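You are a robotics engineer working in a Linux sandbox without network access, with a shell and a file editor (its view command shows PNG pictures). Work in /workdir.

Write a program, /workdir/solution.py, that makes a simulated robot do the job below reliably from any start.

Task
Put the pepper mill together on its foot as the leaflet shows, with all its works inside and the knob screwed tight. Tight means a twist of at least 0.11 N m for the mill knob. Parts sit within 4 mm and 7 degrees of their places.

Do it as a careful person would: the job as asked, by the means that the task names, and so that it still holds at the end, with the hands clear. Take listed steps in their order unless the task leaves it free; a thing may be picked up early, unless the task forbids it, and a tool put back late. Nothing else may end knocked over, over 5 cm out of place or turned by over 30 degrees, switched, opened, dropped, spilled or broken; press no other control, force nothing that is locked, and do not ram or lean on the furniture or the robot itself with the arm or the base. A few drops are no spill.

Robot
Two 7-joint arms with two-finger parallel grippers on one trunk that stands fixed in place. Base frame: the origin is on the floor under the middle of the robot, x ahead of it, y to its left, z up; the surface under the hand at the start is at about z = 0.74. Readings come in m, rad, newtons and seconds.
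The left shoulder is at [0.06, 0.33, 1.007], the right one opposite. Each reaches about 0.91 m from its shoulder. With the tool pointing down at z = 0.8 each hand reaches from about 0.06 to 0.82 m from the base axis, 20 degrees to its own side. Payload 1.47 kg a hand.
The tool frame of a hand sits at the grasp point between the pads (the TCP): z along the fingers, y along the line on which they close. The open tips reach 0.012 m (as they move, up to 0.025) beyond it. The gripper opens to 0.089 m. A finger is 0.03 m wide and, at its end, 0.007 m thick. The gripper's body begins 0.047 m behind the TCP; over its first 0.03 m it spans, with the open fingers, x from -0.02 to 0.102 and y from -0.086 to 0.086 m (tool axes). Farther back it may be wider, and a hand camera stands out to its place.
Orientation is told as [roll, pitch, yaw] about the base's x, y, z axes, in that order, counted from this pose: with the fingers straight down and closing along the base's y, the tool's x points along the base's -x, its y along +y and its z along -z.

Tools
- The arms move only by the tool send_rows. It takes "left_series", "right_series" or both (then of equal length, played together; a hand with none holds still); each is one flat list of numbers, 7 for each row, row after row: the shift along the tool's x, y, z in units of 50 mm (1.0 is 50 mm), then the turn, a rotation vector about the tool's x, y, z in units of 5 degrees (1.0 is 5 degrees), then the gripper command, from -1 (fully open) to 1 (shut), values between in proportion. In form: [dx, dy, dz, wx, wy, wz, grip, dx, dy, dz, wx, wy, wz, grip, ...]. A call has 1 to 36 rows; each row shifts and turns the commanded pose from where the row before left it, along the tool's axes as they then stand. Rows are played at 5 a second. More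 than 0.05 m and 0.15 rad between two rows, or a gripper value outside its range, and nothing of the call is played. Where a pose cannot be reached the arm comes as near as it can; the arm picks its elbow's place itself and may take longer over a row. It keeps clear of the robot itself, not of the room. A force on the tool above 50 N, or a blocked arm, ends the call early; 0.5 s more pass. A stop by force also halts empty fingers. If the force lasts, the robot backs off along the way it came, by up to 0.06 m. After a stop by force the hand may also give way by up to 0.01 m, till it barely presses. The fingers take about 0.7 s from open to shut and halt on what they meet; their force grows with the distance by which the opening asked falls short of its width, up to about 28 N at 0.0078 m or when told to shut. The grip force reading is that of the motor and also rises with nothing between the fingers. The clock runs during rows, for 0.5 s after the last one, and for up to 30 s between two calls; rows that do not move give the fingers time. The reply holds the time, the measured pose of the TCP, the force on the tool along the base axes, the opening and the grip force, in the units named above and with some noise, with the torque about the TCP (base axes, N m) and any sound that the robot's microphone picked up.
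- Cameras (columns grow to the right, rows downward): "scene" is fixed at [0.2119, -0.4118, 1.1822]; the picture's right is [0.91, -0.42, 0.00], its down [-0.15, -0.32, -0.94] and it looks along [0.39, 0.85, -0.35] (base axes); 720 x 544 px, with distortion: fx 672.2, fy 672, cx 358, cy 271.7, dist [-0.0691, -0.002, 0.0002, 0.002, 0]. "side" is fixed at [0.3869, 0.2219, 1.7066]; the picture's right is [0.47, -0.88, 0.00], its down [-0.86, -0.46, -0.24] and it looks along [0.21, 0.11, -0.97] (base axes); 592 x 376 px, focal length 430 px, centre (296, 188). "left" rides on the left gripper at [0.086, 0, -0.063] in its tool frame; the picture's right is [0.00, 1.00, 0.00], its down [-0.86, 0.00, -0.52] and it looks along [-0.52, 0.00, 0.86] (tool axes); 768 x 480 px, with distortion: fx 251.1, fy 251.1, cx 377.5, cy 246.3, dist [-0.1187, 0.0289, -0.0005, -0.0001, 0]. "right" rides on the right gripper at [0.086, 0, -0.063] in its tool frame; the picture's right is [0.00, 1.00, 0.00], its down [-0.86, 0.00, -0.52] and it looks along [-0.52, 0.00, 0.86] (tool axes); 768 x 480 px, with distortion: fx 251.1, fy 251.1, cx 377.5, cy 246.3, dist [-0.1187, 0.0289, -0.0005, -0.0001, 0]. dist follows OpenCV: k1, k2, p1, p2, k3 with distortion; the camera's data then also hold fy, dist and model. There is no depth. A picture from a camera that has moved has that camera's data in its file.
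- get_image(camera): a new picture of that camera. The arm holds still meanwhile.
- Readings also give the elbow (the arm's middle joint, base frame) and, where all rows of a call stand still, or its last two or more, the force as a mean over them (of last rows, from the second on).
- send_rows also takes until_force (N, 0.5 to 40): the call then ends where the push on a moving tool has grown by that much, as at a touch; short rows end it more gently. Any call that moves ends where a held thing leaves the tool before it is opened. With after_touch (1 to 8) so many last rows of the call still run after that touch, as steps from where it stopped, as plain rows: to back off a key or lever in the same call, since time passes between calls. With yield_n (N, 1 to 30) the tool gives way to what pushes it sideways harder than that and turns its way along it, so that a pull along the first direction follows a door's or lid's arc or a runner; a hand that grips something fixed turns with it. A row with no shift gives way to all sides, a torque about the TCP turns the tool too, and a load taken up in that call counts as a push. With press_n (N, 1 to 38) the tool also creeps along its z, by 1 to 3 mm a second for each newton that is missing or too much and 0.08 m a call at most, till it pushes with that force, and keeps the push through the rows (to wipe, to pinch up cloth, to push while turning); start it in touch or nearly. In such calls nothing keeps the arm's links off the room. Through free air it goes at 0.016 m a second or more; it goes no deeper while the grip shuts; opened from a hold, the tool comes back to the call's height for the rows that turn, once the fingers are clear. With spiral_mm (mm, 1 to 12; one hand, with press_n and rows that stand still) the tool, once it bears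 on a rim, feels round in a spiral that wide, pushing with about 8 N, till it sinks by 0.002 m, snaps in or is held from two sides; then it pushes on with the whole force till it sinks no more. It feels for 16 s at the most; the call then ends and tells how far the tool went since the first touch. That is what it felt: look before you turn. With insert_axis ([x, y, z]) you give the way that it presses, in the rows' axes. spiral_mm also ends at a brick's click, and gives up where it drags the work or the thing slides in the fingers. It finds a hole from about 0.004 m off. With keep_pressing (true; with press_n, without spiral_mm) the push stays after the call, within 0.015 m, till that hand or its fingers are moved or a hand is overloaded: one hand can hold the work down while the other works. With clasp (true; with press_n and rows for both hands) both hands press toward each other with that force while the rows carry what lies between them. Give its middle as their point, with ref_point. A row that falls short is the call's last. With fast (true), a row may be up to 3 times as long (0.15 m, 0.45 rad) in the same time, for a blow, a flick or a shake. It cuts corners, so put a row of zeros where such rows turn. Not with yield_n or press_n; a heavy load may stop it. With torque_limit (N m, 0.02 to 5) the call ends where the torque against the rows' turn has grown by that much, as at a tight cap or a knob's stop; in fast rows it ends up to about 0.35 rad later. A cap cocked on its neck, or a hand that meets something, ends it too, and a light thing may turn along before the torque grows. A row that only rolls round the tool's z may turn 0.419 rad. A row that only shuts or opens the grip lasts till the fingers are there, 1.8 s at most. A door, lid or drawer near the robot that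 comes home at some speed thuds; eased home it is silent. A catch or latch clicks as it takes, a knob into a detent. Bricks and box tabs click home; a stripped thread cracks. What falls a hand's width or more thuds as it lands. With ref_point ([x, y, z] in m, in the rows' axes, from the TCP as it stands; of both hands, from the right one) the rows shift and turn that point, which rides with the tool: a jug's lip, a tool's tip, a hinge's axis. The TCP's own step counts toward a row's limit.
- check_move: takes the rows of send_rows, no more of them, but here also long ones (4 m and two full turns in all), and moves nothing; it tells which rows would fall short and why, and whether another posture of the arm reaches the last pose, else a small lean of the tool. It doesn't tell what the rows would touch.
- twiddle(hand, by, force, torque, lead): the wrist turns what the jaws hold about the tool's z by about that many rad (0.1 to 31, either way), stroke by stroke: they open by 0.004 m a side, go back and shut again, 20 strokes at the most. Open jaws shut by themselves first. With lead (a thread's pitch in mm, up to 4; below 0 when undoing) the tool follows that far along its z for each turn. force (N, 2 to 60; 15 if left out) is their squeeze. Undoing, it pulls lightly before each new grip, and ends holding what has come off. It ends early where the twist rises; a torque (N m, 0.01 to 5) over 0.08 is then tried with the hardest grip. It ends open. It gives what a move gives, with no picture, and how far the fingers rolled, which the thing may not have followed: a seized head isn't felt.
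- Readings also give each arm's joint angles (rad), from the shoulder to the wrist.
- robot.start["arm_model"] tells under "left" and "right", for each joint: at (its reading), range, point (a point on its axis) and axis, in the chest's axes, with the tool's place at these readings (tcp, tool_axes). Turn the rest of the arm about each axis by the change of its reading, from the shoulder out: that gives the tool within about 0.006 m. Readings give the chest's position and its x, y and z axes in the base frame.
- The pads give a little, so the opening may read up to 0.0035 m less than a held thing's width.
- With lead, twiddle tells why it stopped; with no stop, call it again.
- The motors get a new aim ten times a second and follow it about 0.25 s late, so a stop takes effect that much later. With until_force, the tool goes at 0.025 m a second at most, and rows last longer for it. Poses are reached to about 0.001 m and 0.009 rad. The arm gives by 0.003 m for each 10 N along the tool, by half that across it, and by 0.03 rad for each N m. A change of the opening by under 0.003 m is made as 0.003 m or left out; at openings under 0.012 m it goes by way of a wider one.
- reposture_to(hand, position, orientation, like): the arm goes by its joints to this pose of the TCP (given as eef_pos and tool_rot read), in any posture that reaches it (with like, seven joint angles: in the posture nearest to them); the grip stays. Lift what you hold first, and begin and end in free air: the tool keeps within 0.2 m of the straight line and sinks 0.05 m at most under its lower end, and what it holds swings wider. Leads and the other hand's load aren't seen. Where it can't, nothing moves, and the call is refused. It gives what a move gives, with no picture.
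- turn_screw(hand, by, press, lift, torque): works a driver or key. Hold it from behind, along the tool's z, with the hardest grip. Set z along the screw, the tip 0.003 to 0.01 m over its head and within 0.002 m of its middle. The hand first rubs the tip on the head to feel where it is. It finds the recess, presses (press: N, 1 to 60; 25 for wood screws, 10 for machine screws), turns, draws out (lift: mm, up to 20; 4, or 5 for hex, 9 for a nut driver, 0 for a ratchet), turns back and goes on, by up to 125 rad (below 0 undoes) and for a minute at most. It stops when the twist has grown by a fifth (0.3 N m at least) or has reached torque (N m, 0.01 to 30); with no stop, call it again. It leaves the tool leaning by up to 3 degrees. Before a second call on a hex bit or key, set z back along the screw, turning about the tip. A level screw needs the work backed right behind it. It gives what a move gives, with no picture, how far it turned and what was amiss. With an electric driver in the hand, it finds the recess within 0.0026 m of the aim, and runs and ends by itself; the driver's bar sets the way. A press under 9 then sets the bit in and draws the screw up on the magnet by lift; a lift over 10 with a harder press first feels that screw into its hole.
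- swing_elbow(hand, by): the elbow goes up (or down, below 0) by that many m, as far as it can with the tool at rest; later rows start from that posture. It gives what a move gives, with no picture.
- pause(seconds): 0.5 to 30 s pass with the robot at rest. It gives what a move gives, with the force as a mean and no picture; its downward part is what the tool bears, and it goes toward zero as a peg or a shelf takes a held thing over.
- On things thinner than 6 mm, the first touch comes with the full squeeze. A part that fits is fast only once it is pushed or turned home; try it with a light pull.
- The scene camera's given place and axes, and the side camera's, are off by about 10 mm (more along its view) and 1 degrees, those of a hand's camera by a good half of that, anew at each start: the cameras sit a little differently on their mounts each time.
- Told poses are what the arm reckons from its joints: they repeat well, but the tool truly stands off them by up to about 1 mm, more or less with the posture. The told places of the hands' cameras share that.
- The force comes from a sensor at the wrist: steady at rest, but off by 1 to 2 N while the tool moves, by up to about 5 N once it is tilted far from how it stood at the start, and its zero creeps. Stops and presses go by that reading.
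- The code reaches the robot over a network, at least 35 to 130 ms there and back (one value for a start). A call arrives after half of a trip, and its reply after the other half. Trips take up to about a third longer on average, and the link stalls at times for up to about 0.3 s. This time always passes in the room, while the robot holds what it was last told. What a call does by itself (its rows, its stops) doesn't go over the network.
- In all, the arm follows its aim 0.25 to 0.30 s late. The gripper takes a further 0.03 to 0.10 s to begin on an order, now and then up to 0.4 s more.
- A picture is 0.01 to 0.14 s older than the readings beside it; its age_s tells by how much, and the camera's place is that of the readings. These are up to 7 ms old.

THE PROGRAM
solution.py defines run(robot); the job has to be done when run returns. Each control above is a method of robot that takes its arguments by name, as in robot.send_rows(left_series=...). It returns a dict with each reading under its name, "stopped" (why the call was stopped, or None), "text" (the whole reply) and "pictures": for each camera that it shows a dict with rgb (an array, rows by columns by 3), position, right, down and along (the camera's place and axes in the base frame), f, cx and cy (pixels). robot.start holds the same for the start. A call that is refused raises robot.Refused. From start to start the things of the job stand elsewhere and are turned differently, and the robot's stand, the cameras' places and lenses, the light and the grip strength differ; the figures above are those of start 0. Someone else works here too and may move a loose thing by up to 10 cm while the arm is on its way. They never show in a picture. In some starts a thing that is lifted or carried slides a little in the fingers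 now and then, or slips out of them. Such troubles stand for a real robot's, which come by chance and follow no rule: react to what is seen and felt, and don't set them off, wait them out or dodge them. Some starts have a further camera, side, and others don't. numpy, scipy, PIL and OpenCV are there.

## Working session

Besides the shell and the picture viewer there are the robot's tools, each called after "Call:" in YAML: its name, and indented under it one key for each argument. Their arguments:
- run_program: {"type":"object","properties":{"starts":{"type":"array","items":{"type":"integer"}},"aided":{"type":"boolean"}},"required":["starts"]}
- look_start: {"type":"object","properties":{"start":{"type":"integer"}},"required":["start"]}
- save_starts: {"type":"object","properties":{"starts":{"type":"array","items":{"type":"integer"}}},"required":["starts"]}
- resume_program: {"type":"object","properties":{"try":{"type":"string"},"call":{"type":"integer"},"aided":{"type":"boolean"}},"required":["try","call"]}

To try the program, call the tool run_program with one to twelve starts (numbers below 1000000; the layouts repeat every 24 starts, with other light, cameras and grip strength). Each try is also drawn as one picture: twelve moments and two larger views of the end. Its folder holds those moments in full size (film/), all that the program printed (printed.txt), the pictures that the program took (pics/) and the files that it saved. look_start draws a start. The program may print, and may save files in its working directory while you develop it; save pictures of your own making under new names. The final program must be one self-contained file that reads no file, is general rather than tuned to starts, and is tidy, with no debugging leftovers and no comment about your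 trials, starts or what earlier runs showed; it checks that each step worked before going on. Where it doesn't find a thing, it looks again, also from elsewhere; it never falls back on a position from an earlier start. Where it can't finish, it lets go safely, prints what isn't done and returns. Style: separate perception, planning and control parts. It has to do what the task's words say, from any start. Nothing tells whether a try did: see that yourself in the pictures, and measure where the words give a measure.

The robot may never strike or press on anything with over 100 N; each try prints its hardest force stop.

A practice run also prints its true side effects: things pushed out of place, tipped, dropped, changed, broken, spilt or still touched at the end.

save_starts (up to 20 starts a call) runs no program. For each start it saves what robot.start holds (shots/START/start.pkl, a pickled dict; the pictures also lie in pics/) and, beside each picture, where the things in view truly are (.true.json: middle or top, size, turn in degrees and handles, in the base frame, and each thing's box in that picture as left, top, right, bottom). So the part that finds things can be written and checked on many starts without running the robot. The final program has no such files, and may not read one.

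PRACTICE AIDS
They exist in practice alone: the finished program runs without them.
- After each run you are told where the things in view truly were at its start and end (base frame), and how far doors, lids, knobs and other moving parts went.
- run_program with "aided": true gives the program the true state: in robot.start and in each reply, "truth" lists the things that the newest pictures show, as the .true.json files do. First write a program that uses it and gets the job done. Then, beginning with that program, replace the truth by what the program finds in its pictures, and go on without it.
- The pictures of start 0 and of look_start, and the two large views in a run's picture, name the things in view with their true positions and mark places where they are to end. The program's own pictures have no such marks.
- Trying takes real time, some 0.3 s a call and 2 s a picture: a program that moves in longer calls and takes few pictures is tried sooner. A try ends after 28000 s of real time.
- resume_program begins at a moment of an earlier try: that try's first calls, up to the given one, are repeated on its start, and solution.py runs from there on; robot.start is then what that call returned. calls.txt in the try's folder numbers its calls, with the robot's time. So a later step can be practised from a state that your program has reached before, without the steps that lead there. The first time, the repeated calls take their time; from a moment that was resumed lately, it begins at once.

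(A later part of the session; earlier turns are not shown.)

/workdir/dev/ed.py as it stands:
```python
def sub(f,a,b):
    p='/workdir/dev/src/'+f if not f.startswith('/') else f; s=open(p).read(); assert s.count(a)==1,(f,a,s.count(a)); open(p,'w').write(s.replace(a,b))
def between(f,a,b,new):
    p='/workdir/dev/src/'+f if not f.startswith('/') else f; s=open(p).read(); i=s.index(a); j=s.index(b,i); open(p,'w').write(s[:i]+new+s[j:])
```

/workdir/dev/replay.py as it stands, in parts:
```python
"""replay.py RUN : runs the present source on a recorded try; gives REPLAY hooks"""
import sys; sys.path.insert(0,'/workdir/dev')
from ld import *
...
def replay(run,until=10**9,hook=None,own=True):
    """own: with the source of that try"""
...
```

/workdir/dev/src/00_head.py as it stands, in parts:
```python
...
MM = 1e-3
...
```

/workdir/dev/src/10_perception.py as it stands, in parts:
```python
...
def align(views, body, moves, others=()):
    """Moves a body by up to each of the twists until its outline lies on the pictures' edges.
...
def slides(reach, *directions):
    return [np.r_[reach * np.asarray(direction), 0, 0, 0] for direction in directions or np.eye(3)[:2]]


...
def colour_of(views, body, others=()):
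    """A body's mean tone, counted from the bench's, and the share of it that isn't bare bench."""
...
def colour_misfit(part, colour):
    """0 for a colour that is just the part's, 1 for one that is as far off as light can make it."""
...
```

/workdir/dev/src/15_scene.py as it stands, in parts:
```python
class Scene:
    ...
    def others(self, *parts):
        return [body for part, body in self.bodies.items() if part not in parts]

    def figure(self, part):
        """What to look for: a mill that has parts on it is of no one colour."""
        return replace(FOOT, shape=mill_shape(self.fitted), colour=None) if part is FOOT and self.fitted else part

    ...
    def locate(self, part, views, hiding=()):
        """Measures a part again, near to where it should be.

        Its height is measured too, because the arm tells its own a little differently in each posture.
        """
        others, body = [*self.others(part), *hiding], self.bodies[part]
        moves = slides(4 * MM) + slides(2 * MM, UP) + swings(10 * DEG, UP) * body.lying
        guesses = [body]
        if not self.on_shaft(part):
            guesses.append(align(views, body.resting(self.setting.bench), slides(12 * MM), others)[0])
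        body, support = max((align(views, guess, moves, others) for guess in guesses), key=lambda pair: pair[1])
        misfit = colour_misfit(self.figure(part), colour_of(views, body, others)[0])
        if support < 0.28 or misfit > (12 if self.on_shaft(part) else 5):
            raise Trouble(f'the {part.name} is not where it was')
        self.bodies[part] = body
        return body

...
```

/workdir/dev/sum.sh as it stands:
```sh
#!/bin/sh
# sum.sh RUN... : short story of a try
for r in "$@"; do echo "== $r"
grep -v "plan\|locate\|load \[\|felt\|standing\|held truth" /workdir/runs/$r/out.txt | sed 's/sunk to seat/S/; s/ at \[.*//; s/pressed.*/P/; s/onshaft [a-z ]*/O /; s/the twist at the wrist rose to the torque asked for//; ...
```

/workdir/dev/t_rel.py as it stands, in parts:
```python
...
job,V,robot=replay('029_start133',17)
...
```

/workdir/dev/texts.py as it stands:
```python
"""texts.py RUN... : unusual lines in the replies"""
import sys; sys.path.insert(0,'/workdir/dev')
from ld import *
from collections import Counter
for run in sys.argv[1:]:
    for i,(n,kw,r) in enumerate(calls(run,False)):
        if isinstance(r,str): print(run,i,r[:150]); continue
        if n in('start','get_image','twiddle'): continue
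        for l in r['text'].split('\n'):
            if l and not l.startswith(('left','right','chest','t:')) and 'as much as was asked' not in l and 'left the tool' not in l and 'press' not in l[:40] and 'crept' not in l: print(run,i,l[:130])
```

Call:
run_program:
  starts: [157,134,135,136,137,138,139,140,141,142,143,144]

```text
start 157: the program ran to its end; ended at 895 s after 340 calls; force stops 0; side effects: none; picture: runs/030_start157/film.png
truly, at the start (base frame, m): mill foot middle [0.682, 0.501, 0.827], turned -30.0 degrees; ring burr middle [0.544, 0.036, 0.749], turned 146.0 degrees; mill spring middle [0.664, 0.291, 0.748], turned -23.0 degrees; shaft guide middle [0.574, 0.491, 0.744], turned 95.0 degrees; maple band middle [0.549, 0.565, 0.746], turned 52.0 degrees; mill barrel middle [0.677, 0.089, 0.775], turned -138.0 degrees; mill collar middle [0.563, 0.154, 0.748], turned -14.0 degrees; drive disc middle [0.58, 0.24, 0.744], turned -22.0 degrees; mill head middle [0.688, 0.22, 0.759], turned 16.0 degrees; brass spacer middle [0.811, -0.012, 0.744], turned -137.0 degrees; mill knob middle [0.677, 0.393, 0.75], turned -177.0 degrees; cork collar middle [0.58, -0.118, 0.744], turned -90.0 degrees; clamp knob middle [0.555, -0.21, 0.749], turned -90.0 degrees; rim pad middle [0.73, -0.128, 0.744], turned -90.0 degrees; clamp knob middle [0.555, -0.276, 0.749], turned -90.0 degrees
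truly, at the end (base frame, m): mill foot middle [0.525, 0.278, 0.827], turned 14.0 degrees; ring burr middle [0.525, 0.277, 0.769], turned 117.0 degrees; mill spring middle [0.525, 0.277, 0.782], turned -40.0 degrees; shaft guide middle [0.526, 0.277, 0.794], turned 36.0 degrees; maple band middle [0.525, 0.278, 0.776], turned -24.0 degrees; mill barrel middle [0.526, 0.277, 0.817], turned -137.0 degrees; mill collar middle [0.527, 0.276, 0.854], turned -3.0 degrees; drive disc middle [0.526, 0.278, 0.866], turned -14.0 degrees; mill head middle [0.525, 0.277, 0.881], turned -43.0 degrees; brass spacer middle [0.525, 0.278, 0.904], turned 108.0 degrees; mill knob middle [0.525, 0.278, 0.918], turned -170.0 degrees; pepper mill leaflet middle [0.82, 0.355, 0.887], turned -85.0 degrees; small tenoned bowl middle [0.595, -0.731, 0.77], turned -90.0 degrees
truly, parts that move: gift box inner wall turns from 90 (shut) to 0 (open) degrees: 0 at the start, 0 to 0 on the way, 0 at the end; gift box wall top turns from 90 (shut) to 0 (open) degrees: -0 at the start, -0 to -0 on the way, -0 at the end; gift box front wall turns from 90 (shut) to 0 (open) degrees: -0 at the start, -0 to -0 on the way, -0 at the end
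Setback: what is between the fingers is not as wide as the maple band.

start 134: the program ran to its end; ended at 863 s after 339 calls; force stops 0; side effects: none; picture: runs/030_start134/film.png
truly, at the start (base frame, m): mill foot middle [0.615, 0.088, 0.827], turned -44.0 degrees; ring burr middle [0.517, 0.49, 0.749], turned 127.0 degrees; mill spring middle [0.748, 0.375, 0.748], turned 35.0 degrees; shaft guide middle [0.716, 0.191, 0.744], turned 121.0 degrees; maple band middle [0.602, 0.436, 0.746], turned 60.0 degrees; mill barrel middle [0.543, -0.023, 0.775], turned 97.0 degrees; mill collar middle [0.715, 0.267, 0.748], turned -111.0 degrees; drive disc middle [0.73, 0.084, 0.744], turned -171.0 degrees; mill head middle [0.552, 0.226, 0.759], turned -71.0 degrees; brass spacer middle [0.591, 0.316, 0.744], turned -90.0 degrees; mill knob middle [0.678, 0.508, 0.75], turned -6.0 degrees; cork collar middle [0.58, -0.118, 0.744], turned -90.0 degrees; clamp knob middle [0.555, -0.21, 0.749], turned -90.0 degrees; rim pad middle [0.73, -0.128, 0.744], turned -90.0 degrees; clamp knob middle [0.555, -0.276, 0.749], turned -90.0 degrees; tea light holder middle [0.61, 0.667, 0.749], turned -90.0 degrees
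truly, at the end (base frame, m): mill foot middle [0.524, 0.252, 0.827], turned 13.0 degrees; ring burr middle [0.523, 0.252, 0.769], turned 102.0 degrees; mill spring middle [0.524, 0.253, 0.782], turned -30.0 degrees; shaft guide middle [0.523, 0.252, 0.794], turned 70.0 degrees; maple band middle [0.524, 0.252, 0.776], turned 25.0 degrees; mill barrel middle [0.523, 0.253, 0.817], turned 124.0 degrees; mill collar middle [0.524, 0.254, 0.854], turned -127.0 degrees; drive disc middle [0.523, 0.252, 0.866], turned -100.0 degrees; mill head middle [0.523, 0.253, 0.881], turned -78.0 degrees; brass spacer middle [0.523, 0.252, 0.904], turned -97.0 degrees; mill knob middle [0.524, 0.252, 0.918], turned 109.0 degrees; pepper mill leaflet middle [0.852, 0.277, 0.887], turned -94.0 degrees; small tenoned bowl middle [0.595, -0.731, 0.77], turned -90.0 degrees
truly, parts that move: gift box left front ear turns from 90 (shut) to 0 (open) degrees: -0 at the start, -0 to -0 on the way, -0 at the end; gift box inner wall turns from 90 (shut) to 0 (open) degrees: 0 at the start, 0 to 0 on the way, 0 at the end; gift box wall top turns from 90 (shut) to 0 (open) degrees: -0 at the start, -0 to -0 on the way, -0 at the end
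Setback: what the left hand held has slipped out of it.

start 135: the program ran to its end; ended at 1026 s after 428 calls; force stops 0; side effects: none; picture: runs/030_start135/film.png
truly, at the start (base frame, m): mill foot middle [0.752, 0.231, 0.827], turned -83.0 degrees; ring burr middle [0.531, 0.288, 0.749], turned -13.0 degrees; mill spring middle [0.515, 0.029, 0.748], turned -137.0 degrees; shaft guide middle [0.676, 0.287, 0.744], turned 119.0 degrees; maple band middle [0.62, 0.508, 0.746], turned 52.0 degrees; mill barrel middle [0.729, 0.094, 0.775], turned 126.0 degrees; mill collar middle [0.557, 0.372, 0.748], turned 27.0 degrees; drive disc middle [0.583, 0.193, 0.744], turned 164.0 degrees; mill head middle [0.749, 0.528, 0.759], turned -71.0 degrees; brass spacer middle [0.641, 0.201, 0.744], turned -45.0 degrees; mill knob middle [0.629, 0.385, 0.75], turned -40.0 degrees; cork collar middle [0.58, -0.118, 0.744], turned -90.0 degrees; clamp knob middle [0.555, -0.21, 0.749], turned -90.0 degrees; clamp knob middle [0.555, -0.276, 0.749], turned -90.0 degrees; rim pad middle [0.73, -0.128, 0.744], turned -90.0 degrees
truly, at the end (base frame, m): mill foot middle [0.526, 0.139, 0.827], turned -37.0 degrees; ring burr middle [0.526, 0.139, 0.769], turned -61.0 degrees; mill spring middle [0.526, 0.139, 0.782], turned -135.0 degrees; shaft guide middle [0.526, 0.138, 0.794], turned 90.0 degrees; maple band middle [0.526, 0.139, 0.776], turned -58.0 degrees; mill barrel middle [0.527, 0.138, 0.817], turned 84.0 degrees; mill collar middle [0.526, 0.139, 0.854], turned 50.0 degrees; drive disc middle [0.527, 0.139, 0.866], turned 165.0 degrees; mill head middle [0.526, 0.139, 0.881], turned 171.0 degrees; brass spacer middle [0.526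, 0.139, 0.904], turned -65.0 degrees; mill knob middle [0.526, 0.139, 0.918], turned -141.0 degrees; cork collar middle [0.58, -0.118, 0.744], turned -90.0 degrees; pepper mill leaflet middle [0.877, 0.273, 0.887], turned -87.0 degrees; small tenoned bowl middle [0.595, -0.731, 0.77], turned -90.0 degrees; rim pad middle [0.73, -0.128, 0.744], turned -90.0 degrees
truly, parts that move: gift box inner wall turns from 90 (shut) to 0 (open) degrees: 0 at the start, 0 to 0 on the way, 0 at the end; gift box wall top turns from 90 (shut) to 0 (open) degrees: -0 at the start, -0 to -0 on the way, -0 at the end; gift box front wall turns from 90 (shut) to 0 (open) degrees: -0 at the start, -0 to -0 on the way, -0 at the end; gift box right front ear turns from 90 (shut) to 0 (open) degrees: -0 at the start, -0 to -0 on the way, -0 at the end
Setback: what the left hand held has slipped out of it.
Setback: what the left hand held has slipped out of it.

start 136: the program ran to its end; ended at 845 s after 324 calls; force stops 0; side effects: none; picture: runs/030_start136/film.png
truly, at the start (base frame, m): mill foot middle [0.604, 0.383, 0.827], turned -170.0 degrees; ring burr middle [0.51, 0.137, 0.749], turned 131.0 degrees; mill spring middle [0.643, 0.1, 0.748], turned 14.0 degrees; shaft guide middle [0.678, 0.272, 0.744], turned 66.0 degrees; maple band middle [0.577, 0.262, 0.746], turned 69.0 degrees; mill barrel middle [0.691, 0.179, 0.775], turned -140.0 degrees; mill collar middle [0.562, 0.564, 0.748], turned 144.0 degrees; drive disc middle [0.638, -0.025, 0.744], turned -103.0 degrees; mill head middle [0.705, 0.49, 0.759], turned -44.0 degrees; brass spacer middle [0.72, 0.078, 0.744], turned 122.0 degrees; mill knob middle [0.626, 0.529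, 0.75], turned -166.0 degrees; clamp knob middle [0.555, -0.276, 0.749], turned -90.0 degrees; clamp knob middle [0.555, -0.21, 0.749], turned -90.0 degrees; clamp ring middle [0.715, -0.323, 0.746], turned -90.0 degrees; small tenoned bowl middle [0.595, -0.731, 0.77], turned -90.0 degrees; cork collar middle [0.58, -0.118, 0.744], turned -90.0 degrees
truly, at the end (base frame, m): mill foot middle [0.566, 0.177, 0.827], turned 145.0 degrees; ring burr middle [0.566, 0.177, 0.769], turned 136.0 degrees; mill spring middle [0.566, 0.178, 0.782], turned 34.0 degrees; shaft guide middle [0.566, 0.178, 0.794], turned 37.0 degrees; maple band middle [0.566, 0.177, 0.776], turned 45.0 degrees; mill barrel middle [0.565, 0.178, 0.817], turned -178.0 degrees; mill collar middle [0.565, 0.178, 0.854], turned 87.0 degrees; drive disc middle [0.565, 0.177, 0.866], turned -93.0 degrees; mill head middle [0.565, 0.177, 0.881], turned -138.0 degrees; brass spacer middle [0.566, 0.177, 0.904], turned 60.0 degrees; mill knob middle [0.566, 0.177, 0.918], turned -151.0 degrees; pepper mill leaflet middle [0.871, 0.321, 0.887], turned -91.0 degrees; cork collar middle [0.58, -0.118, 0.744], turned -90.0 degrees; small tenoned bowl middle [0.595, -0.731, 0.77], turned -90.0 degrees; rim pad middle [0.73, -0.128, 0.744], turned -90.0 degrees
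truly, parts that move: gift box inner wall turns from 90 (shut) to 0 (open) degrees: 0 at the start, 0 to 0 on the way, 0 at the end; gift box wall top turns from 90 (shut) to 0 (open) degrees: -0 at the start, -0 to -0 on the way, -0 at the end; gift box front wall turns from 90 (shut) to 0 (open) degrees: -0 at the start, -0 to -0 on the way, -0 at the end
Setback: what the left hand held has slipped out of it.

start 137: the program ran to its end; ended at 816 s after 309 calls; force stops 0; side effects: none; picture: runs/030_start137/film.png
truly, at the start (base frame, m): mill foot middle [0.614, 0.149, 0.827], turned 174.0 degrees; ring burr middle [0.701, 0.261, 0.749], turned 81.0 degrees; mill spring middle [0.541, 0.254, 0.748], turned -37.0 degrees; shaft guide middle [0.582, 0.023, 0.744], turned -108.0 degrees; maple band middle [0.616, 0.232, 0.746], turned -80.0 degrees; mill barrel middle [0.727, 0.137, 0.775], turned -168.0 degrees; mill collar middle [0.638, 0.54, 0.748], turned 38.0 degrees; drive disc middle [0.81, 0.036, 0.744], turned -21.0 degrees; mill head middle [0.727, 0.353, 0.759], turned 49.0 degrees; brass spacer middle [0.604, 0.073, 0.744], turned -87.0 degrees; mill knob middle [0.605, 0.397, 0.75], turned -78.0 degrees; clamp knob middle [0.555, -0.276, 0.749], turned -90.0 degrees; clamp knob middle [0.555, -0.21, 0.749], turned -90.0 degrees; small tenoned bowl middle [0.595, -0.731, 0.77], turned -90.0 degrees; clamp ring middle [0.715, -0.323, 0.746], turned -90.0 degrees; tea light holder middle [0.61, 0.667, 0.749], turned -90.0 degrees
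truly, at the end (base frame, m): mill foot middle [0.528, 0.185, 0.827], turned 128.0 degrees; ring burr middle [0.528, 0.185, 0.769], turned 38.0 degrees; shaft guide middle [0.528, 0.185, 0.794], turned -154.0 degrees; maple band middle [0.528, 0.184, 0.776], turned -147.0 degrees; mill barrel middle [0.529, 0.185, 0.817], turned 101.0 degrees; mill collar middle [0.528, 0.186, 0.854], turned -29.0 degrees; drive disc middle [0.528, 0.185, 0.866], turned -47.0 degrees; mill head middle [0.528, 0.185, 0.881], turned -39.0 degrees; brass spacer middle [0.528, 0.185, 0.904], turned -148.0 degrees; mill knob middle [0.528, 0.185, 0.918], turned -96.0 degrees; pepper mill leaflet middle [0.883, 0.292, 0.887], turned -90.0 degrees; small tenoned bowl middle [0.595, -0.731, 0.77], turned -90.0 degrees; cork collar middle [0.58, -0.118, 0.744], turned -90.0 degrees
truly, parts that move: gift box inner wall turns from 90 (shut) to 0 (open) degrees: 0 at the start, 0 to 0 on the way, 0 at the end; gift box wall top turns from 90 (shut) to 0 (open) degrees: -0 at the start, -0 to -0 on the way, -0 at the end; gift box front wall turns from 90 (shut) to 0 (open) degrees: -0 at the start, -0 to -0 on the way, -0 at the end

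start 138: the program ran to its end; ended at 752 s after 282 calls; force stops 0; side effects: none; picture: runs/030_start138/film.png
truly, at the start (base frame, m): mill foot middle [0.699, 0.072, 0.827], turned -135.0 degrees; ring burr middle [0.648, 0.22, 0.749], turned -102.0 degrees; mill spring middle [0.739, 0.434, 0.748], turned 102.0 degrees; shaft guide middle [0.867, 0.061, 0.744], turned -136.0 degrees; maple band middle [0.584, 0.485, 0.746], turned -64.0 degrees; mill barrel middle [0.744, 0.277, 0.775], turned -126.0 degrees; mill collar middle [0.652, 0.307, 0.748], turned -47.0 degrees; drive disc middle [0.562, 0.132, 0.744], turned 6.0 degrees; mill head middle [0.736, 0.552, 0.759], turned 53.0 degrees; brass spacer middle [0.606, 0.137, 0.744], turned -75.0 degrees; mill knob middle [0.652, 0.393, 0.75], turned -8.0 degrees; cork collar middle [0.58, -0.068, 0.744], turned -90.0 degrees; clamp knob middle [0.555, -0.16, 0.749], turned -90.0 degrees; tea light holder middle [0.61, 0.717, 0.749], turned -90.0 degrees
truly, at the end (base frame, m): mill foot middle [0.523, 0.286, 0.827], turned -73.0 degrees; ring burr middle [0.523, 0.287, 0.769], turned -81.0 degrees; mill spring middle [0.523, 0.287, 0.782], turned 4.0 degrees; shaft guide middle [0.522, 0.287, 0.794], turned 123.0 degrees; maple band middle [0.523, 0.287, 0.776], turned -70.0 degrees; mill barrel middle [0.522, 0.287, 0.817], turned 169.0 degrees; mill collar middle [0.523, 0.287, 0.854], turned -44.0 degrees; drive disc middle [0.522, 0.286, 0.866], turned 8.0 degrees; mill head middle [0.522, 0.286, 0.881], turned -45.0 degrees; brass spacer middle [0.522, 0.286, 0.904], turned -65.0 degrees; mill knob middle [0.523, 0.286, 0.918], turned -29.0 degrees; small tenoned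 bowl middle [0.595, -0.681, 0.77], turned -90.0 degrees; pepper mill leaflet middle [0.881, 0.355, 0.887], turned -91.0 degrees; cork collar middle [0.58, -0.068, 0.744], turned -90.0 degrees
truly, parts that move: gift box inner wall turns from 90 (shut) to 0 (open) degrees: 0 at the start, 0 to 0 on the way, 0 at the end; gift box wall top turns from 90 (shut) to 0 (open) degrees: -0 at the start, -0 to -0 on the way, -0 at the end

start 139: the program ran to its end; ended at 832 s after 316 calls; force stops 0; side effects: none; picture: runs/030_start139/film.png
truly, at the start (base frame, m): mill foot middle [0.71, 0.327, 0.827], turned -7.0 degrees; ring burr middle [0.562, -0.013, 0.749], turned 157.0 degrees; mill spring middle [0.648, 0.099, 0.748], turned 75.0 degrees; shaft guide middle [0.569, 0.273, 0.744], turned -128.0 degrees; maple band middle [0.696, 0.56, 0.746], turned 145.0 degrees; mill barrel middle [0.707, 0.224, 0.775], turned 76.0 degrees; mill collar middle [0.562, 0.572, 0.748], turned 24.0 degrees; drive disc middle [0.576, 0.481, 0.744], turned 172.0 degrees; mill head middle [0.697, 0.427, 0.759], turned 68.0 degrees; brass spacer middle [0.771, 0.255, 0.744], turned 115.0 degrees; mill knob middle [0.603, 0.166, 0.75], turned -105.0 degrees; clamp knob middle [0.555, -0.276, 0.749], turned -90.0 degrees; clamp knob middle [0.555, -0.21, 0.749], turned -90.0 degrees; clamp ring middle [0.715, -0.323, 0.746], turned -90.0 degrees; small tenoned bowl middle [0.595, -0.731, 0.77], turned -90.0 degrees; tea light holder middle [0.61, 0.667, 0.749], turned -90.0 degrees
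truly, at the end (base frame, m): mill foot middle [0.529, 0.212, 0.827], turned 27.0 degrees; ring burr middle [0.528, 0.212, 0.769], turned 146.0 degrees; mill spring middle [0.529, 0.211, 0.782], turned 130.0 degrees; shaft guide middle [0.529, 0.213, 0.794], turned -134.0 degrees; maple band middle [0.529, 0.212, 0.776], turned 110.0 degrees; mill barrel middle [0.529, 0.214, 0.817], turned 38.0 degrees; mill collar middle [0.528, 0.214, 0.854], turned -76.0 degrees; drive disc middle [0.529, 0.212, 0.866], turned 99.0 degrees; mill head middle [0.528, 0.212, 0.881], turned 14.0 degrees; brass spacer middle [0.529, 0.212, 0.904], turned -176.0 degrees; mill knob middle [0.529, 0.212, 0.918], turned 26.0 degrees; pepper mill leaflet middle [0.87, 0.296, 0.887], turned -88.0 degrees; small tenoned bowl middle [0.595, -0.731, 0.77], turned -90.0 degrees; cork collar middle [0.58, -0.118, 0.744], turned -90.0 degrees
truly, parts that move: gift box inner wall turns from 90 (shut) to 0 (open) degrees: 0 at the start, 0 to 0 on the way, 0 at the end; gift box wall top turns from 90 (shut) to 0 (open) degrees: -0 at the start, -0 to -0 on the way, -0 at the end; gift box front wall turns from 90 (shut) to 0 (open) degrees: -0 at the start, -0 to -0 on the way, -0 at the end

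start 140: the program ran to its end; ended at 815 s after 314 calls; force stops 0; side effects: none; picture: runs/030_start140/film.png
truly, at the start (base frame, m): mill foot middle [0.659, 0.429, 0.827], turned 148.0 degrees; ring burr middle [0.709, 0.161, 0.749], turned -155.0 degrees; mill spring middle [0.677, -0.033, 0.748], turned 64.0 degrees; shaft guide middle [0.679, 0.348, 0.744], turned -97.0 degrees; maple band middle [0.69, 0.577, 0.746], turned 151.0 degrees; mill barrel middle [0.551, 0.085, 0.775], turned -13.0 degrees; mill collar middle [0.748, 0.474, 0.748], turned 22.0 degrees; drive disc middle [0.699, 0.052, 0.744], turned -35.0 degrees; mill head middle [0.614, 0.176, 0.759], turned 99.0 degrees; brass spacer middle [0.635, 0.246, 0.744], turned 8.0 degrees; mill knob middle [0.761, 0.318, 0.75], turned 119.0 degrees; cork collar middle [0.58, -0.118, 0.744], turned -90.0 degrees; clamp knob middle [0.555, -0.21, 0.749], turned -90.0 degrees; tea light holder middle [0.61, 0.667, 0.749], turned -90.0 degrees; clamp knob middle [0.555, -0.276, 0.749], turned -90.0 degrees; rim pad middle [0.73, -0.128, 0.744], turned -90.0 degrees
truly, at the end (base frame, m): mill foot middle [0.531, 0.26, 0.827], turned -180.0 degrees; ring burr middle [0.531, 0.26, 0.769], turned -169.0 degrees; mill spring middle [0.531, 0.259, 0.782], turned 127.0 degrees; shaft guide middle [0.531, 0.26, 0.794], turned -80.0 degrees; maple band middle [0.531, 0.26, 0.776], turned 120.0 degrees; mill barrel middle [0.531, 0.26, 0.817], turned -65.0 degrees; mill collar middle [0.531, 0.26, 0.854], turned -73.0 degrees; drive disc middle [0.531, 0.261, 0.866], turned -91.0 degrees; mill head middle [0.531, 0.261, 0.881], turned 64.0 degrees; brass spacer middle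 [0.531, 0.26, 0.904], turned 5.0 degrees; mill knob middle [0.531, 0.26, 0.918], turned 150.0 degrees; pepper mill leaflet middle [0.868, 0.207, 0.887], turned -94.0 degrees; small tenoned bowl middle [0.595, -0.731, 0.77], turned -90.0 degrees
truly, parts that move: gift box inner wall turns from 90 (shut) to 0 (open) degrees: 0 at the start, 0 to 0 on the way, 0 at the end; gift box wall top turns from 90 (shut) to 0 (open) degrees: -0 at the start, -0 to -0 on the way, -0 at the end; gift box front wall turns from 90 (shut) to 0 (open) degrees: -0 at the start, -0 to -0 on the way, -0 at the end
Setback: what is between the fingers is not as wide as the collar.

start 141: the program ran to its end; ended at 776 s after 304 calls; force stops 0; side effects: none; picture: runs/030_start141/film.png
truly, at the start (base frame, m): mill foot middle [0.708, 0.398, 0.827], turned -68.0 degrees; ring burr middle [0.673, 0.552, 0.749], turned 105.0 degrees; mill spring middle [0.498, 0.351, 0.748], turned 167.0 degrees; shaft guide middle [0.554, 0.232, 0.744], turned 101.0 degrees; maple band middle [0.569, 0.372, 0.746], turned -173.0 degrees; mill barrel middle [0.609, 0.066, 0.775], turned 162.0 degrees; mill collar middle [0.64, 0.191, 0.748], turned -29.0 degrees; drive disc middle [0.644, 0.325, 0.744], turned -173.0 degrees; mill head middle [0.608, 0.471, 0.759], turned 59.0 degrees; brass spacer middle [0.72, 0.243, 0.744], turned -73.0 degrees; mill knob middle [0.775, 0.277, 0.75], turned -92.0 degrees; cork collar middle [0.58, -0.118, 0.744], turned -90.0 degrees; tea light holder middle [0.61, 0.667, 0.749], turned -90.0 degrees; clamp knob middle [0.555, -0.21, 0.749], turned -90.0 degrees
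truly, at the end (base frame, m): mill foot middle [0.527, 0.166, 0.827], turned -20.0 degrees; ring burr middle [0.527, 0.166, 0.769], turned 47.0 degrees; shaft guide middle [0.527, 0.167, 0.794], turned 106.0 degrees; maple band middle [0.527, 0.166, 0.776], turned 126.0 degrees; mill barrel middle [0.527, 0.168, 0.817], turned -179.0 degrees; mill collar middle [0.527, 0.168, 0.854], turned -53.0 degrees; drive disc middle [0.527, 0.167, 0.866], turned 160.0 degrees; mill head middle [0.527, 0.167, 0.881], turned -13.0 degrees; brass spacer middle [0.527, 0.166, 0.904], turned -142.0 degrees; mill knob middle [0.527, 0.166, 0.918], turned -64.0 degrees; cork collar middle [0.58, -0.118, 0.744], turned -90.0 degrees; pepper mill leaflet middle [0.882, 0.292, 0.887], turned -90.0 degrees; small tenoned bowl middle [0.595, -0.731, 0.77], turned -90.0 degrees; rim pad middle [0.73, -0.128, 0.744], turned -90.0 degrees
truly, parts that move: gift box inner wall turns from 90 (shut) to 0 (open) degrees: 0 at the start, 0 to 0 on the way, 0 at the end; gift box wall top turns from 90 (shut) to 0 (open) degrees: -0 at the start, -0 to -0 on the way, -0 at the end; gift box front wall turns from 90 (shut) to 0 (open) degrees: -0 at the start, -0 to -0 on the way, -0 at the end

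start 142: the program ran to its end; ended at 775 s after 302 calls; force stops 0; side effects: none; picture: runs/030_start142/film.png
truly, at the start (base frame, m): mill foot middle [0.594, 0.154, 0.827], turned -146.0 degrees; ring burr middle [0.691, 0.109, 0.749], turned -77.0 degrees; mill spring middle [0.749, 0.062, 0.748], turned -8.0 degrees; shaft guide middle [0.581, -0.029, 0.744], turned -17.0 degrees; maple band middle [0.636, 0.482, 0.746], turned 13.0 degrees; mill barrel middle [0.756, 0.134, 0.775], turned 82.0 degrees; mill collar middle [0.527, 0.257, 0.748], turned -31.0 degrees; drive disc middle [0.658, 0.3, 0.744], turned 95.0 degrees; mill head middle [0.744, 0.425, 0.759], turned 92.0 degrees; brass spacer middle [0.771, -0.002, 0.744], turned -111.0 degrees; mill knob middle [0.699, 0.252, 0.75], turned -145.0 degrees; cork collar middle [0.58, -0.118, 0.744], turned -90.0 degrees; clamp knob middle [0.555, -0.21, 0.749], turned -90.0 degrees; rim pad middle [0.73, -0.128, 0.744], turned -90.0 degrees; clamp knob middle [0.555, -0.276, 0.749], turned -90.0 degrees; tea light holder middle [0.61, 0.667, 0.749], turned -90.0 degrees
truly, at the end (base frame, m): mill foot middle [0.597, 0.209, 0.827], turned -168.0 degrees; ring burr middle [0.597, 0.209, 0.769], turned -58.0 degrees; mill spring middle [0.596, 0.209, 0.782], turned 33.0 degrees; shaft guide middle [0.597, 0.209, 0.794], turned -63.0 degrees; maple band middle [0.597, 0.208, 0.776], turned -62.0 degrees; mill barrel middle [0.598, 0.209, 0.817], turned -3.0 degrees; mill collar middle [0.598, 0.209, 0.854], turned -53.0 degrees; drive disc middle [0.597, 0.209, 0.866], turned 97.0 degrees; mill head middle [0.597, 0.209, 0.881], turned 63.0 degrees; brass spacer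 middle [0.597, 0.209, 0.904], turned -107.0 degrees; mill knob middle [0.597, 0.209, 0.918], turned -152.0 degrees; pepper mill leaflet middle [0.883, 0.292, 0.887], turned -90.0 degrees; small tenoned bowl middle [0.595, -0.731, 0.77], turned -90.0 degrees; cork collar middle [0.58, -0.118, 0.744], turned -90.0 degrees; rim pad middle [0.73, -0.128, 0.744], turned -90.0 degrees
truly, parts that move: gift box inner wall turns from 90 (shut) to 0 (open) degrees: 0 at the start, 0 to 0 on the way, 0 at the end; gift box wall top turns from 90 (shut) to 0 (open) degrees: -0 at the start, -0 to -0 on the way, -0 at the end

start 143: the program ran to its end; ended at 939 s after 382 calls; force stops 0; side effects: none; picture: runs/030_start143/film.png
truly, at the start (base frame, m): mill foot middle [0.672, 0.026, 0.827], turned -22.0 degrees; ring burr middle [0.676, 0.39, 0.749], turned 29.0 degrees; mill spring middle [0.66, 0.483, 0.748], turned -54.0 degrees; shaft guide middle [0.532, 0.065, 0.744], turned -57.0 degrees; maple band middle [0.59, 0.503, 0.746], turned 45.0 degrees; mill barrel middle [0.601, 0.326, 0.775], turned 92.0 degrees; mill collar middle [0.562, 0.241, 0.748], turned 82.0 degrees; drive disc middle [0.696, 0.268, 0.744], turned -79.0 degrees; mill head middle [0.753, 0.556, 0.759], turned -91.0 degrees; brass spacer middle [0.615, 0.166, 0.744], turned 63.0 degrees; mill knob middle [0.772, 0.274, 0.75], turned -71.0 degrees; cork collar middle [0.58, -0.118, 0.744], turned -90.0 degrees; clamp knob middle [0.555, -0.21, 0.749], turned -90.0 degrees
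truly, at the end (base frame, m): mill foot middle [0.524, 0.18, 0.827], turned -10.0 degrees; ring burr middle [0.523, 0.179, 0.769], turned -3.0 degrees; mill spring middle [0.524, 0.18, 0.782], turned -113.0 degrees; shaft guide middle [0.524, 0.18, 0.794], turned -71.0 degrees; maple band middle [0.523, 0.179, 0.776], turned 12.0 degrees; mill barrel middle [0.524, 0.181, 0.817], turned 27.0 degrees; mill collar middle [0.524, 0.181, 0.854], turned 68.0 degrees; drive disc middle [0.524, 0.18, 0.866], turned -137.0 degrees; mill head middle [0.524, 0.181, 0.881], turned 172.0 degrees; brass spacer middle [0.524, 0.18, 0.904], turned 35.0 degrees; mill knob middle [0.524, 0.18, 0.918], turned -126.0 degrees; pepper mill leaflet middle [0.882, 0.292, 0.887], turned -90.0 degrees; cork collar middle [0.58, -0.118, 0.744], turned -90.0 degrees; small tenoned bowl middle [0.595, -0.731, 0.77], turned -90.0 degrees
truly, parts that move: gift box inner wall turns from 90 (shut) to 0 (open) degrees: 0 at the start, 0 to 0 on the way, 0 at the end; gift box wall top turns from 90 (shut) to 0 (open) degrees: -0 at the start, -0 to -0 on the way, -0 at the end; gift box left front ear turns from 90 (shut) to 0 (open) degrees: -0 at the start, -0 to -0 on the way, -0 at the end; gift box right front ear turns from 90 (shut) to 0 (open) degrees: -0 at the start, -0 to -0 on the way, -0 at the end; gift box front wall turns from 90 (shut) to 0 (open) degrees: -0 at the start, -0 to -0 on the way, -0 at the end
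Setback: what the left hand held has slipped out of it.
Setback: what the left hand held has slipped out of it.

start 144: the program ran to its end; ended at 763 s after 287 calls; force stops 0; side effects: none; picture: runs/030_start144/film.png
truly, at the start (base frame, m): mill foot middle [0.503, 0.34, 0.827], turned -74.0 degrees; ring burr middle [0.756, 0.231, 0.749], turned -83.0 degrees; mill spring middle [0.672, 0.323, 0.748], turned -67.0 degrees; shaft guide middle [0.571, 0.276, 0.744], turned 179.0 degrees; maple band middle [0.747, 0.375, 0.746], turned 28.0 degrees; mill barrel middle [0.542, 0.134, 0.775], turned -126.0 degrees; mill collar middle [0.635, 0.074, 0.748], turned -151.0 degrees; drive disc middle [0.624, 0.305, 0.744], turned -75.0 degrees; mill head middle [0.633, 0.518, 0.759], turned -94.0 degrees; brass spacer middle [0.686, 0.256, 0.744], turned 31.0 degrees; mill knob middle [0.648, 0.187, 0.75], turned 121.0 degrees; cork collar middle [0.58, -0.118, 0.744], turned -90.0 degrees; clamp knob middle [0.555, -0.21, 0.749], turned -90.0 degrees; rim pad middle [0.73, -0.128, 0.744], turned -90.0 degrees; clamp knob middle [0.555, -0.276, 0.749], turned -90.0 degrees; tea light holder middle [0.61, 0.667, 0.749], turned -90.0 degrees
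truly, at the end (base frame, m): mill foot middle [0.54, 0.229, 0.827], turned -76.0 degrees; ring burr middle [0.54, 0.229, 0.769], turned 52.0 degrees; shaft guide middle [0.54, 0.229, 0.794], turned 156.0 degrees; maple band middle [0.54, 0.229, 0.776], turned -38.0 degrees; mill barrel middle [0.541, 0.229, 0.817], turned -46.0 degrees; mill collar middle [0.542, 0.229, 0.854], turned -129.0 degrees; drive disc middle [0.54, 0.229, 0.866], turned -115.0 degrees; mill head middle [0.54, 0.229, 0.881], turned -143.0 degrees; brass spacer middle [0.54, 0.229, 0.904], turned -15.0 degrees; mill knob middle [0.54, 0.229, 0.918], turned 148.0 degrees; pepper mill leaflet middle [0.872, 0.294, 0.887], turned -90.0 degrees; small tenoned bowl middle [0.595, -0.731, 0.77], turned -90.0 degrees; cork collar middle [0.58, -0.118, 0.744], turned -90.0 degrees
truly, parts that move: gift box inner wall turns from 90 (shut) to 0 (open) degrees: 0 at the start, 0 to 0 on the way, 0 at the end; gift box wall top turns from 90 (shut) to 0 (open) degrees: -0 at the start, -0 to -0 on the way, -0 at the end; gift box front wall turns from 90 (shut) to 0 (open) degrees: -0 at the start, -0 to -0 on the way, -0 at the end
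```

```bash
cd /workdir; python3 dev/texts.py $(ls runs | grep ^030) | cut -c1-200 | head -20; for r in $(ls runs | grep "^030\|^029"); do echo $r $(sh dev/sum.sh $r | grep -c "S + .* P") $(sh dev/sum.sh $r | grep "S + .* P" | sed 's/^\[[0-9]*\] take //; s/ O .*//; s/\.[0-9]*//g; s/S + //g' | tr '\n' ';') "|" $(sh dev/sum.sh $r | grep -o "knob P.*" | sed 's/twiddle//g; s/\[\]//g; s/None//g; s/cpu.*//'); done | cut -c1-250
```

```text
030_start135 281 heard: thud
030_start136 206 heard: thud
030_start143 243 heard: thud
029_start122 2 ring burr 9 P;drive disc 50 P -0; | knob P P P P O 5.72 0.36 (False, 17.104) (True, 14.818) (True, 0.017) O 2.47 0.38
029_start123 1 maple band 28 P 0; | knob P P P P O 3.24 0.44 (False, 17.104) (True, 14.8) (True, 0.017) O -0.09 0.43
029_start124 2 maple band 7 P;brass spacer 13 P; | knob P P P P P P P P O 3.43 0.46 (False, 17.104) (True, 16.144) (True, 0.017) O 0.02 0.47
029_start125 4 spring 141 P 0;maple band 28 P 7 P;drive disc 52 P 1;brass spacer 13 P; | knob P P P P O 5.81 0.27 (False, 17.104) (True, 14.835) (True, 0.349) O -0.31 0.29
029_start126 7 ring burr 9 P;spring 140 P 141 P 140 P 0;shaft guide 124 P 0;maple band 28 P -0;barrel 15 P;drive disc 52 P 0;brass spacer 13 P; | knob P P P P O 3.47 0.37 (False, 17.104) (False, 15.708) (True, 9.844) (True, 0.017) O 0.08 0.49
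029_start127 2 spring 141 P 141 P 141 P 141 P 0;shaft guide 124 P 0; | knob P P P P O 5.64 0.35 (False, 17.453) (True, 14.818) (True, 0.017) O -0.39 0.34
029_start128 1 brass spacer 14 P; | knob P P P P O 3.1 0.4 (False, 17.104) (True, 14.8) (True, 0.122) O -0.3 0.4
029_start129 0 | knob P P P P O 3.25 0.36 (False, 20.246) (True, 11.851) (True, 0.017) O -0.03 0.43
029_start130 1 ring burr 9 P; | knob P P P P O 3.27 0.34 (False, 20.246) (True, 12.619) (True, 0.017) O -0.21 0.47
029_start131 1 ring burr 9 P 10 P 10 P 9 P 9 P 0; | knob P P P P O 3.06 0.31 (False, 17.104) (True, 14.905) (True, 0.279) O -0.13 0.41
029_start132 2 ring burr 10 P 10 P;maple band 27 P 6 P; | knob P P P P O 6.01 0.34 (False, 17.104) (True, 15.743) (True, 0.017) O -0.16 0.46
029_start133 1 spring 140 P -0; | knob P P P P O 6.06 0.36
030_start134 2 ring burr 10 P;drive disc 52 P 0; | knob P P P P O 3.08 0.36 (False, 20.246) (True, 11.676) (True, 0.017) O -0.27 0.43
030_start135 1 brass spacer 12 P; | knob P P P P O 5.95 0.43 (False, 20.246) (True, 11.676) (True, 0.017) O 2.5 0.38
030_start136 2 ring burr 14 P 5 P;maple band 7 P; | knob P P P P O 5.76 0.44 (False, 20.246) (True, 11.711) (True, 0.017) O -0.29 0.46
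030_start137 3 ring burr 10 P;spring 140 P 0;maple band 7 P; | knob P P P P O 5.9 0.42 (False, 20.246) (True, 12.828) (True, 0.017) O -0.11 0.41
030_start138 0 | knob P P P P O 5.93 0.4 (False, 20.246) (True, 11.694) (True, 0.017) O 2.29 0.45
030_start139 1 drive disc 51 P 0; | knob P P P P O 2.94 0.32 (False, 17.104) (True, 14.835) (True, 0.017) O 2.36 0.35
030_start140 0 | knob P P P P O 3.44 0.44 (False, 17.104) (True, 14.8) (True, 0.017) O -0.08 0.48
030_start141 1 ring burr 9 P; | knob P P P P O 3.22 0.36 (False, 20.246) (True, 11.711) (True, 0.262) O -0.11 0.37
030_start142 1 brass spacer 12 P; | knob P P P P O 3.2 0.31 (False, 20.246) (True, 11.868) (True, 0.017) O -0.06 0.37
030_start143 2 maple band 6 P;brass spacer 13 P; | knob P P P P O 2.85 0.3 (False, 20.246) (True, 11.694) (True, 0.122) O -0.39 0.31
030_start144 5 ring burr 11 P;shaft guide 124 P 1;barrel 15 P;drive disc 51 P 0;brass spacer 12 P; | knob P P P P O 3.06 0.29 (False, 20.246) (True, 11.676) (True, 0.017) O -0.11 0.34
030_start157 3 barrel 13 P;drive disc 51 P 0;brass spacer 13 P; | knob P P P P O 5.98 0.34 (False, 20.246) (True, 11.694) (True, 0.017) O 2.47 0.48
```

```bash
cd /workdir && for r in 030_start135 030_start143 030_start140 030_start157 030_start134 030_start136 029_start124 029_start126 029_start127; do echo == $r; sh dev/sum.sh $r | grep -B1 -A2 TROUBLE | cut -c1-200; done
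```

```text
== 030_start135
[31] take ring burr
[41] TROUBLE what the left hand held has slipped out of it
[61] survey 7 True fitted 0 [('ring burr', ([535., 291., 749.]), 0)] LIE ring burr 4 [535. 292. 749.] 0 0.7
[69] take ring burr S + 0.61 O -0.26 0.4
--
[270] take knob
[281] TROUBLE what the left hand held has slipped out of it
[301] survey 7 True fitted 9 [('knob', ([711., 292., 750.]), 0)] LIE knob 4 [711. 291. 750.] 180 0.63
[310] take knob set_down knob O 8.06 -0.55
== 030_start143
[170] take drive disc
[181] TROUBLE what the left hand held has slipped out of it
[201] survey 7 True fitted 6 [('drive disc', ([695., 269., 744.]), 0)] LIE drive disc 4 [695. 269. 744.] 0 0.64
[209] take drive disc S + -0.68 O -0.16 0.63
[231] take head
[243] TROUBLE what the left hand held has slipped out of it
[263] survey 7 True fitted 7 [('head', ([684., 518., 759.]), 0)] LIE head 4 [684. 518. 759.] 0 0.7
[271] take head S + -0.38 O 2.2 0.55
== 030_start140
[147] take collar
[155] TROUBLE what is between the fingers is not as wide as the collar
[175] survey 7 True fitted 5 [('collar', ([692., 517., 748.]), 0)] LIE collar 4 [692. 518. 750.] 0 0.47
[183] take collar S + 1.73 O 0.15 0.54
== 030_start157
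[117] take maple band
[125] TROUBLE what is between the fingers is not as wide as the maple band
[145] survey 7 True fitted 3 [('maple band', ([577., 521., 746.]), 0), ('drive disc', ([530., 392., 744.]), 0)] LIE maple band 4 [577. 522. 745.] 0 0.51
[153] take maple band S + 0.62 O 0.22 0.41
== 030_start134
[45] take ring burr
[55] TROUBLE what the left hand held has slipped out of it
[75] survey 7 True fitted 0 [('head', ([621., 200., 759.]), 0), ('ring burr', ([511., 487., 749.]), 0)] LIE ring burr 4 [511. 487. 749.] 0 0.68
[83] take ring burr S + 10.05 P O -0.18 0.28
== 030_start136
[195] take head
[206] TROUBLE what the left hand held has slipped out of it
[226] survey 7 True fitted 7 [('head', ([776., 544., 759.]), 0)] LIE head 4 [775. 544. 760.] 0 0.64
[236] take head S + 1.06 O -0.27 0.53
== 029_start124
[172] take drive disc
[183] TROUBLE what the left hand held has slipped out of it
[203] survey 7 True fitted 6 [('drive disc', ([625., 129., 744.]), 0)] LIE drive disc 4 [625. 129. 745.] 0 0.75
[211] take drive disc S + 0.52 O -0.06 0.6
== 029_start126
[247] take knob
[258] TROUBLE what the left hand held has slipped out of it O 5.65 -0.09
[278] survey 7 True fitted 9 [('knob', ([647., 343., 750.]), 0)] LIE knob 4 [646. 341. 750.] 0 0.4
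[286] take knob P P P P O 3.47 0.37 twiddle (False, 17.104) None [] twiddle (False, 15.708) None [] twiddle (True, 9.844) [] twiddle (True, 0.017) [] O 0.08 0.49 cpu 27.92 calls 332
== 029_start127
[16] take ring burr
[27] TROUBLE what the left hand held has slipped out of it
[47] survey 7 True fitted 0 [('ring burr', ([636., 210., 748.]), 0)] LIE ring burr 4 [636. 210. 748.] 0 0.49
[55] take ring burr S + 1.25 O -0.31 0.31
```

```bash
cd /workdir && cat > dev/t_last.py <<'E'
import sys; sys.path.insert(0,'/workdir/dev')
from replay import *
import io,contextlib
for name in sys.argv[1:]:
    out=[]
    def hook(g,robot):
        old=g['Scene'].locate
        def locate(s,part,views,hiding=()):
            b=old(s,part,views,hiding)
            if len(views)==2:
                o=s.others(part); out.append('%s %.2f/%.2f'%(part.name[-4:],*[g['align']([v],b,g['slides'](0.001),o)[1] for v in views]))
            return b
        g['Scene'].locate=locate
    with contextlib.redirect_stdout(io.StringIO()): job,V,robot=replay(name,hook=hook)
    print(name,robot.n,' '.join(out),flush=True)
E
export OMP_NUM_THREADS=1; python3 dev/t_last.py 030_start140 029_start128 029_start125 030_start135 029_start133 > /tmp/a.txt & python3 dev/t_last.py 030_start157 029_start126 030_start139 029_start131 030_start144 > /tmp/b.txt; wait; cat /tmp/a.txt /tmp/b.txt
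```

```text
030_start140 314 foot 0.79/0.72 burr 0.65/0.58 ring 0.54/0.54 uide 0.73/0.67 band 0.60/0.40 rrel 0.67/0.65 llar 0.73/0.07 llar 0.66/0.70 disc 0.79/0.72 head 0.76/0.66 acer 0.81/0.69 knob 0.51/0.66
030_start157 340 disc 0.85/0.84 foot 0.69/0.65 burr 0.62/0.66 ring 0.57/0.42 uide 0.72/0.71 band 0.62/0.20 band 0.60/0.41 rrel 0.65/0.58 llar 0.72/0.68 disc 0.76/0.71 head 0.81/0.71 acer 0.76/0.68 knob 0.43/0.69
029_start126 332 foot 0.74/0.66 burr 0.69/0.70 ring 0.49/0.44 uide 0.74/0.69 band 0.42/0.52 rrel 0.65/0.57 llar 0.69/0.65 disc 0.73/0.78 head 0.78/0.66 acer 0.83/0.81 knob 0.41/0.54 knob 0.41/0.62
030_start139 316 foot 0.60/0.58 burr 0.59/0.52 ring 0.41/0.48 uide 0.69/0.57 band 0.53/0.38 rrel 0.59/0.51 llar 0.65/0.66 disc 0.70/0.66 head 0.71/0.65 acer 0.62/0.58 knob 0.34/0.60bash:  8605 Killed                     python3 dev/t_last.py 030_start157 029_start126 030_start139 029_start131 030_start144 > /tmp/b.txt
```

```bash
cd /workdir && python3 - <<'E'
import sys; sys.path.insert(0,'dev')
from ed import *
sub('15_scene.py','''        misfit = colour_misfit(self.figure(part), colour_of(views, body, others)[0])
''','''        if len(views) > 1:  # it may have been taken away since the first picture
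            _, newest = align(views[-1:], body, slides(MM), others)
            support = min(support, 2 * newest * colour_of(views[-1:], body, others)[1])
        misfit = colour_misfit(self.figure(part), colour_of(views, body, others)[0])
''')
E
awk 'length>120 {print FILENAME":"FNR": "$0}' dev/src/*.py | sed 's/dev.src.//'
```

```text
10_perception.py:301:     found = [align(views, fitted(axis)[0], slides(1.5 * MM, *np.eye(3)), others) for axis in (UP, -UP)[:2 - part.reversible]]
10_perception.py:320:         if near and sized and not any(map(body.overlaps, others)) and colour_misfit(part, colour_of(near, body, others)[0]) < 4:
15_scene.py:103:         (kept, likeness), (slid, better) = (align([view], body, slides(reach, UP), self.others()) for reach in (MM, 8 * MM))
20_planning.py:201:             corner = np.r_[(up if up[0] < over[0] else over)[0], (over if up[0] < over[0] else up)[1], (up + over)[2:] / 2]
20_planning.py:273:     return Goal([shifted(grasp, up=top + 0.045 - max(body.base[2] + part.grip_height * body.upright, body.lowest)), grasp],
20_planning.py:310:     """The cost of letting go of a body at a lean: it may be tilted, a squat one so far that it tips back, and it may drop."""
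20_planning.py:425:             goals = grasp_goals(planner.kinematics, part, Body(part.shape, spot + part.shape.height / 2 * UP), part.leans)
30_control.py:110:         """Screws on what is between the jaws, stroke by stroke; returns whether it met the torque, and how far it went."""
40_job.py:146:         self.set_down(resting_places(Planner(self.hand.kinematics, self.room), self.part, self.scene.others(), away_from))
40_job.py:187:             foot, planners = self.scene.bodies[FOOT], (Planner(arm.kinematics, self.room) for arm in (self.hand, self.helper))
40_job.py:195:                 return self.set_down([site for site in sites if not any(crowds(body, site) for body in self.scene.others())])
40_job.py:350:             hand.follow(dense([hand.aim, shifted(hand.aim, up=self.scene.setting.bench - self.held().lowest)], 5 * MM)[1:],
```

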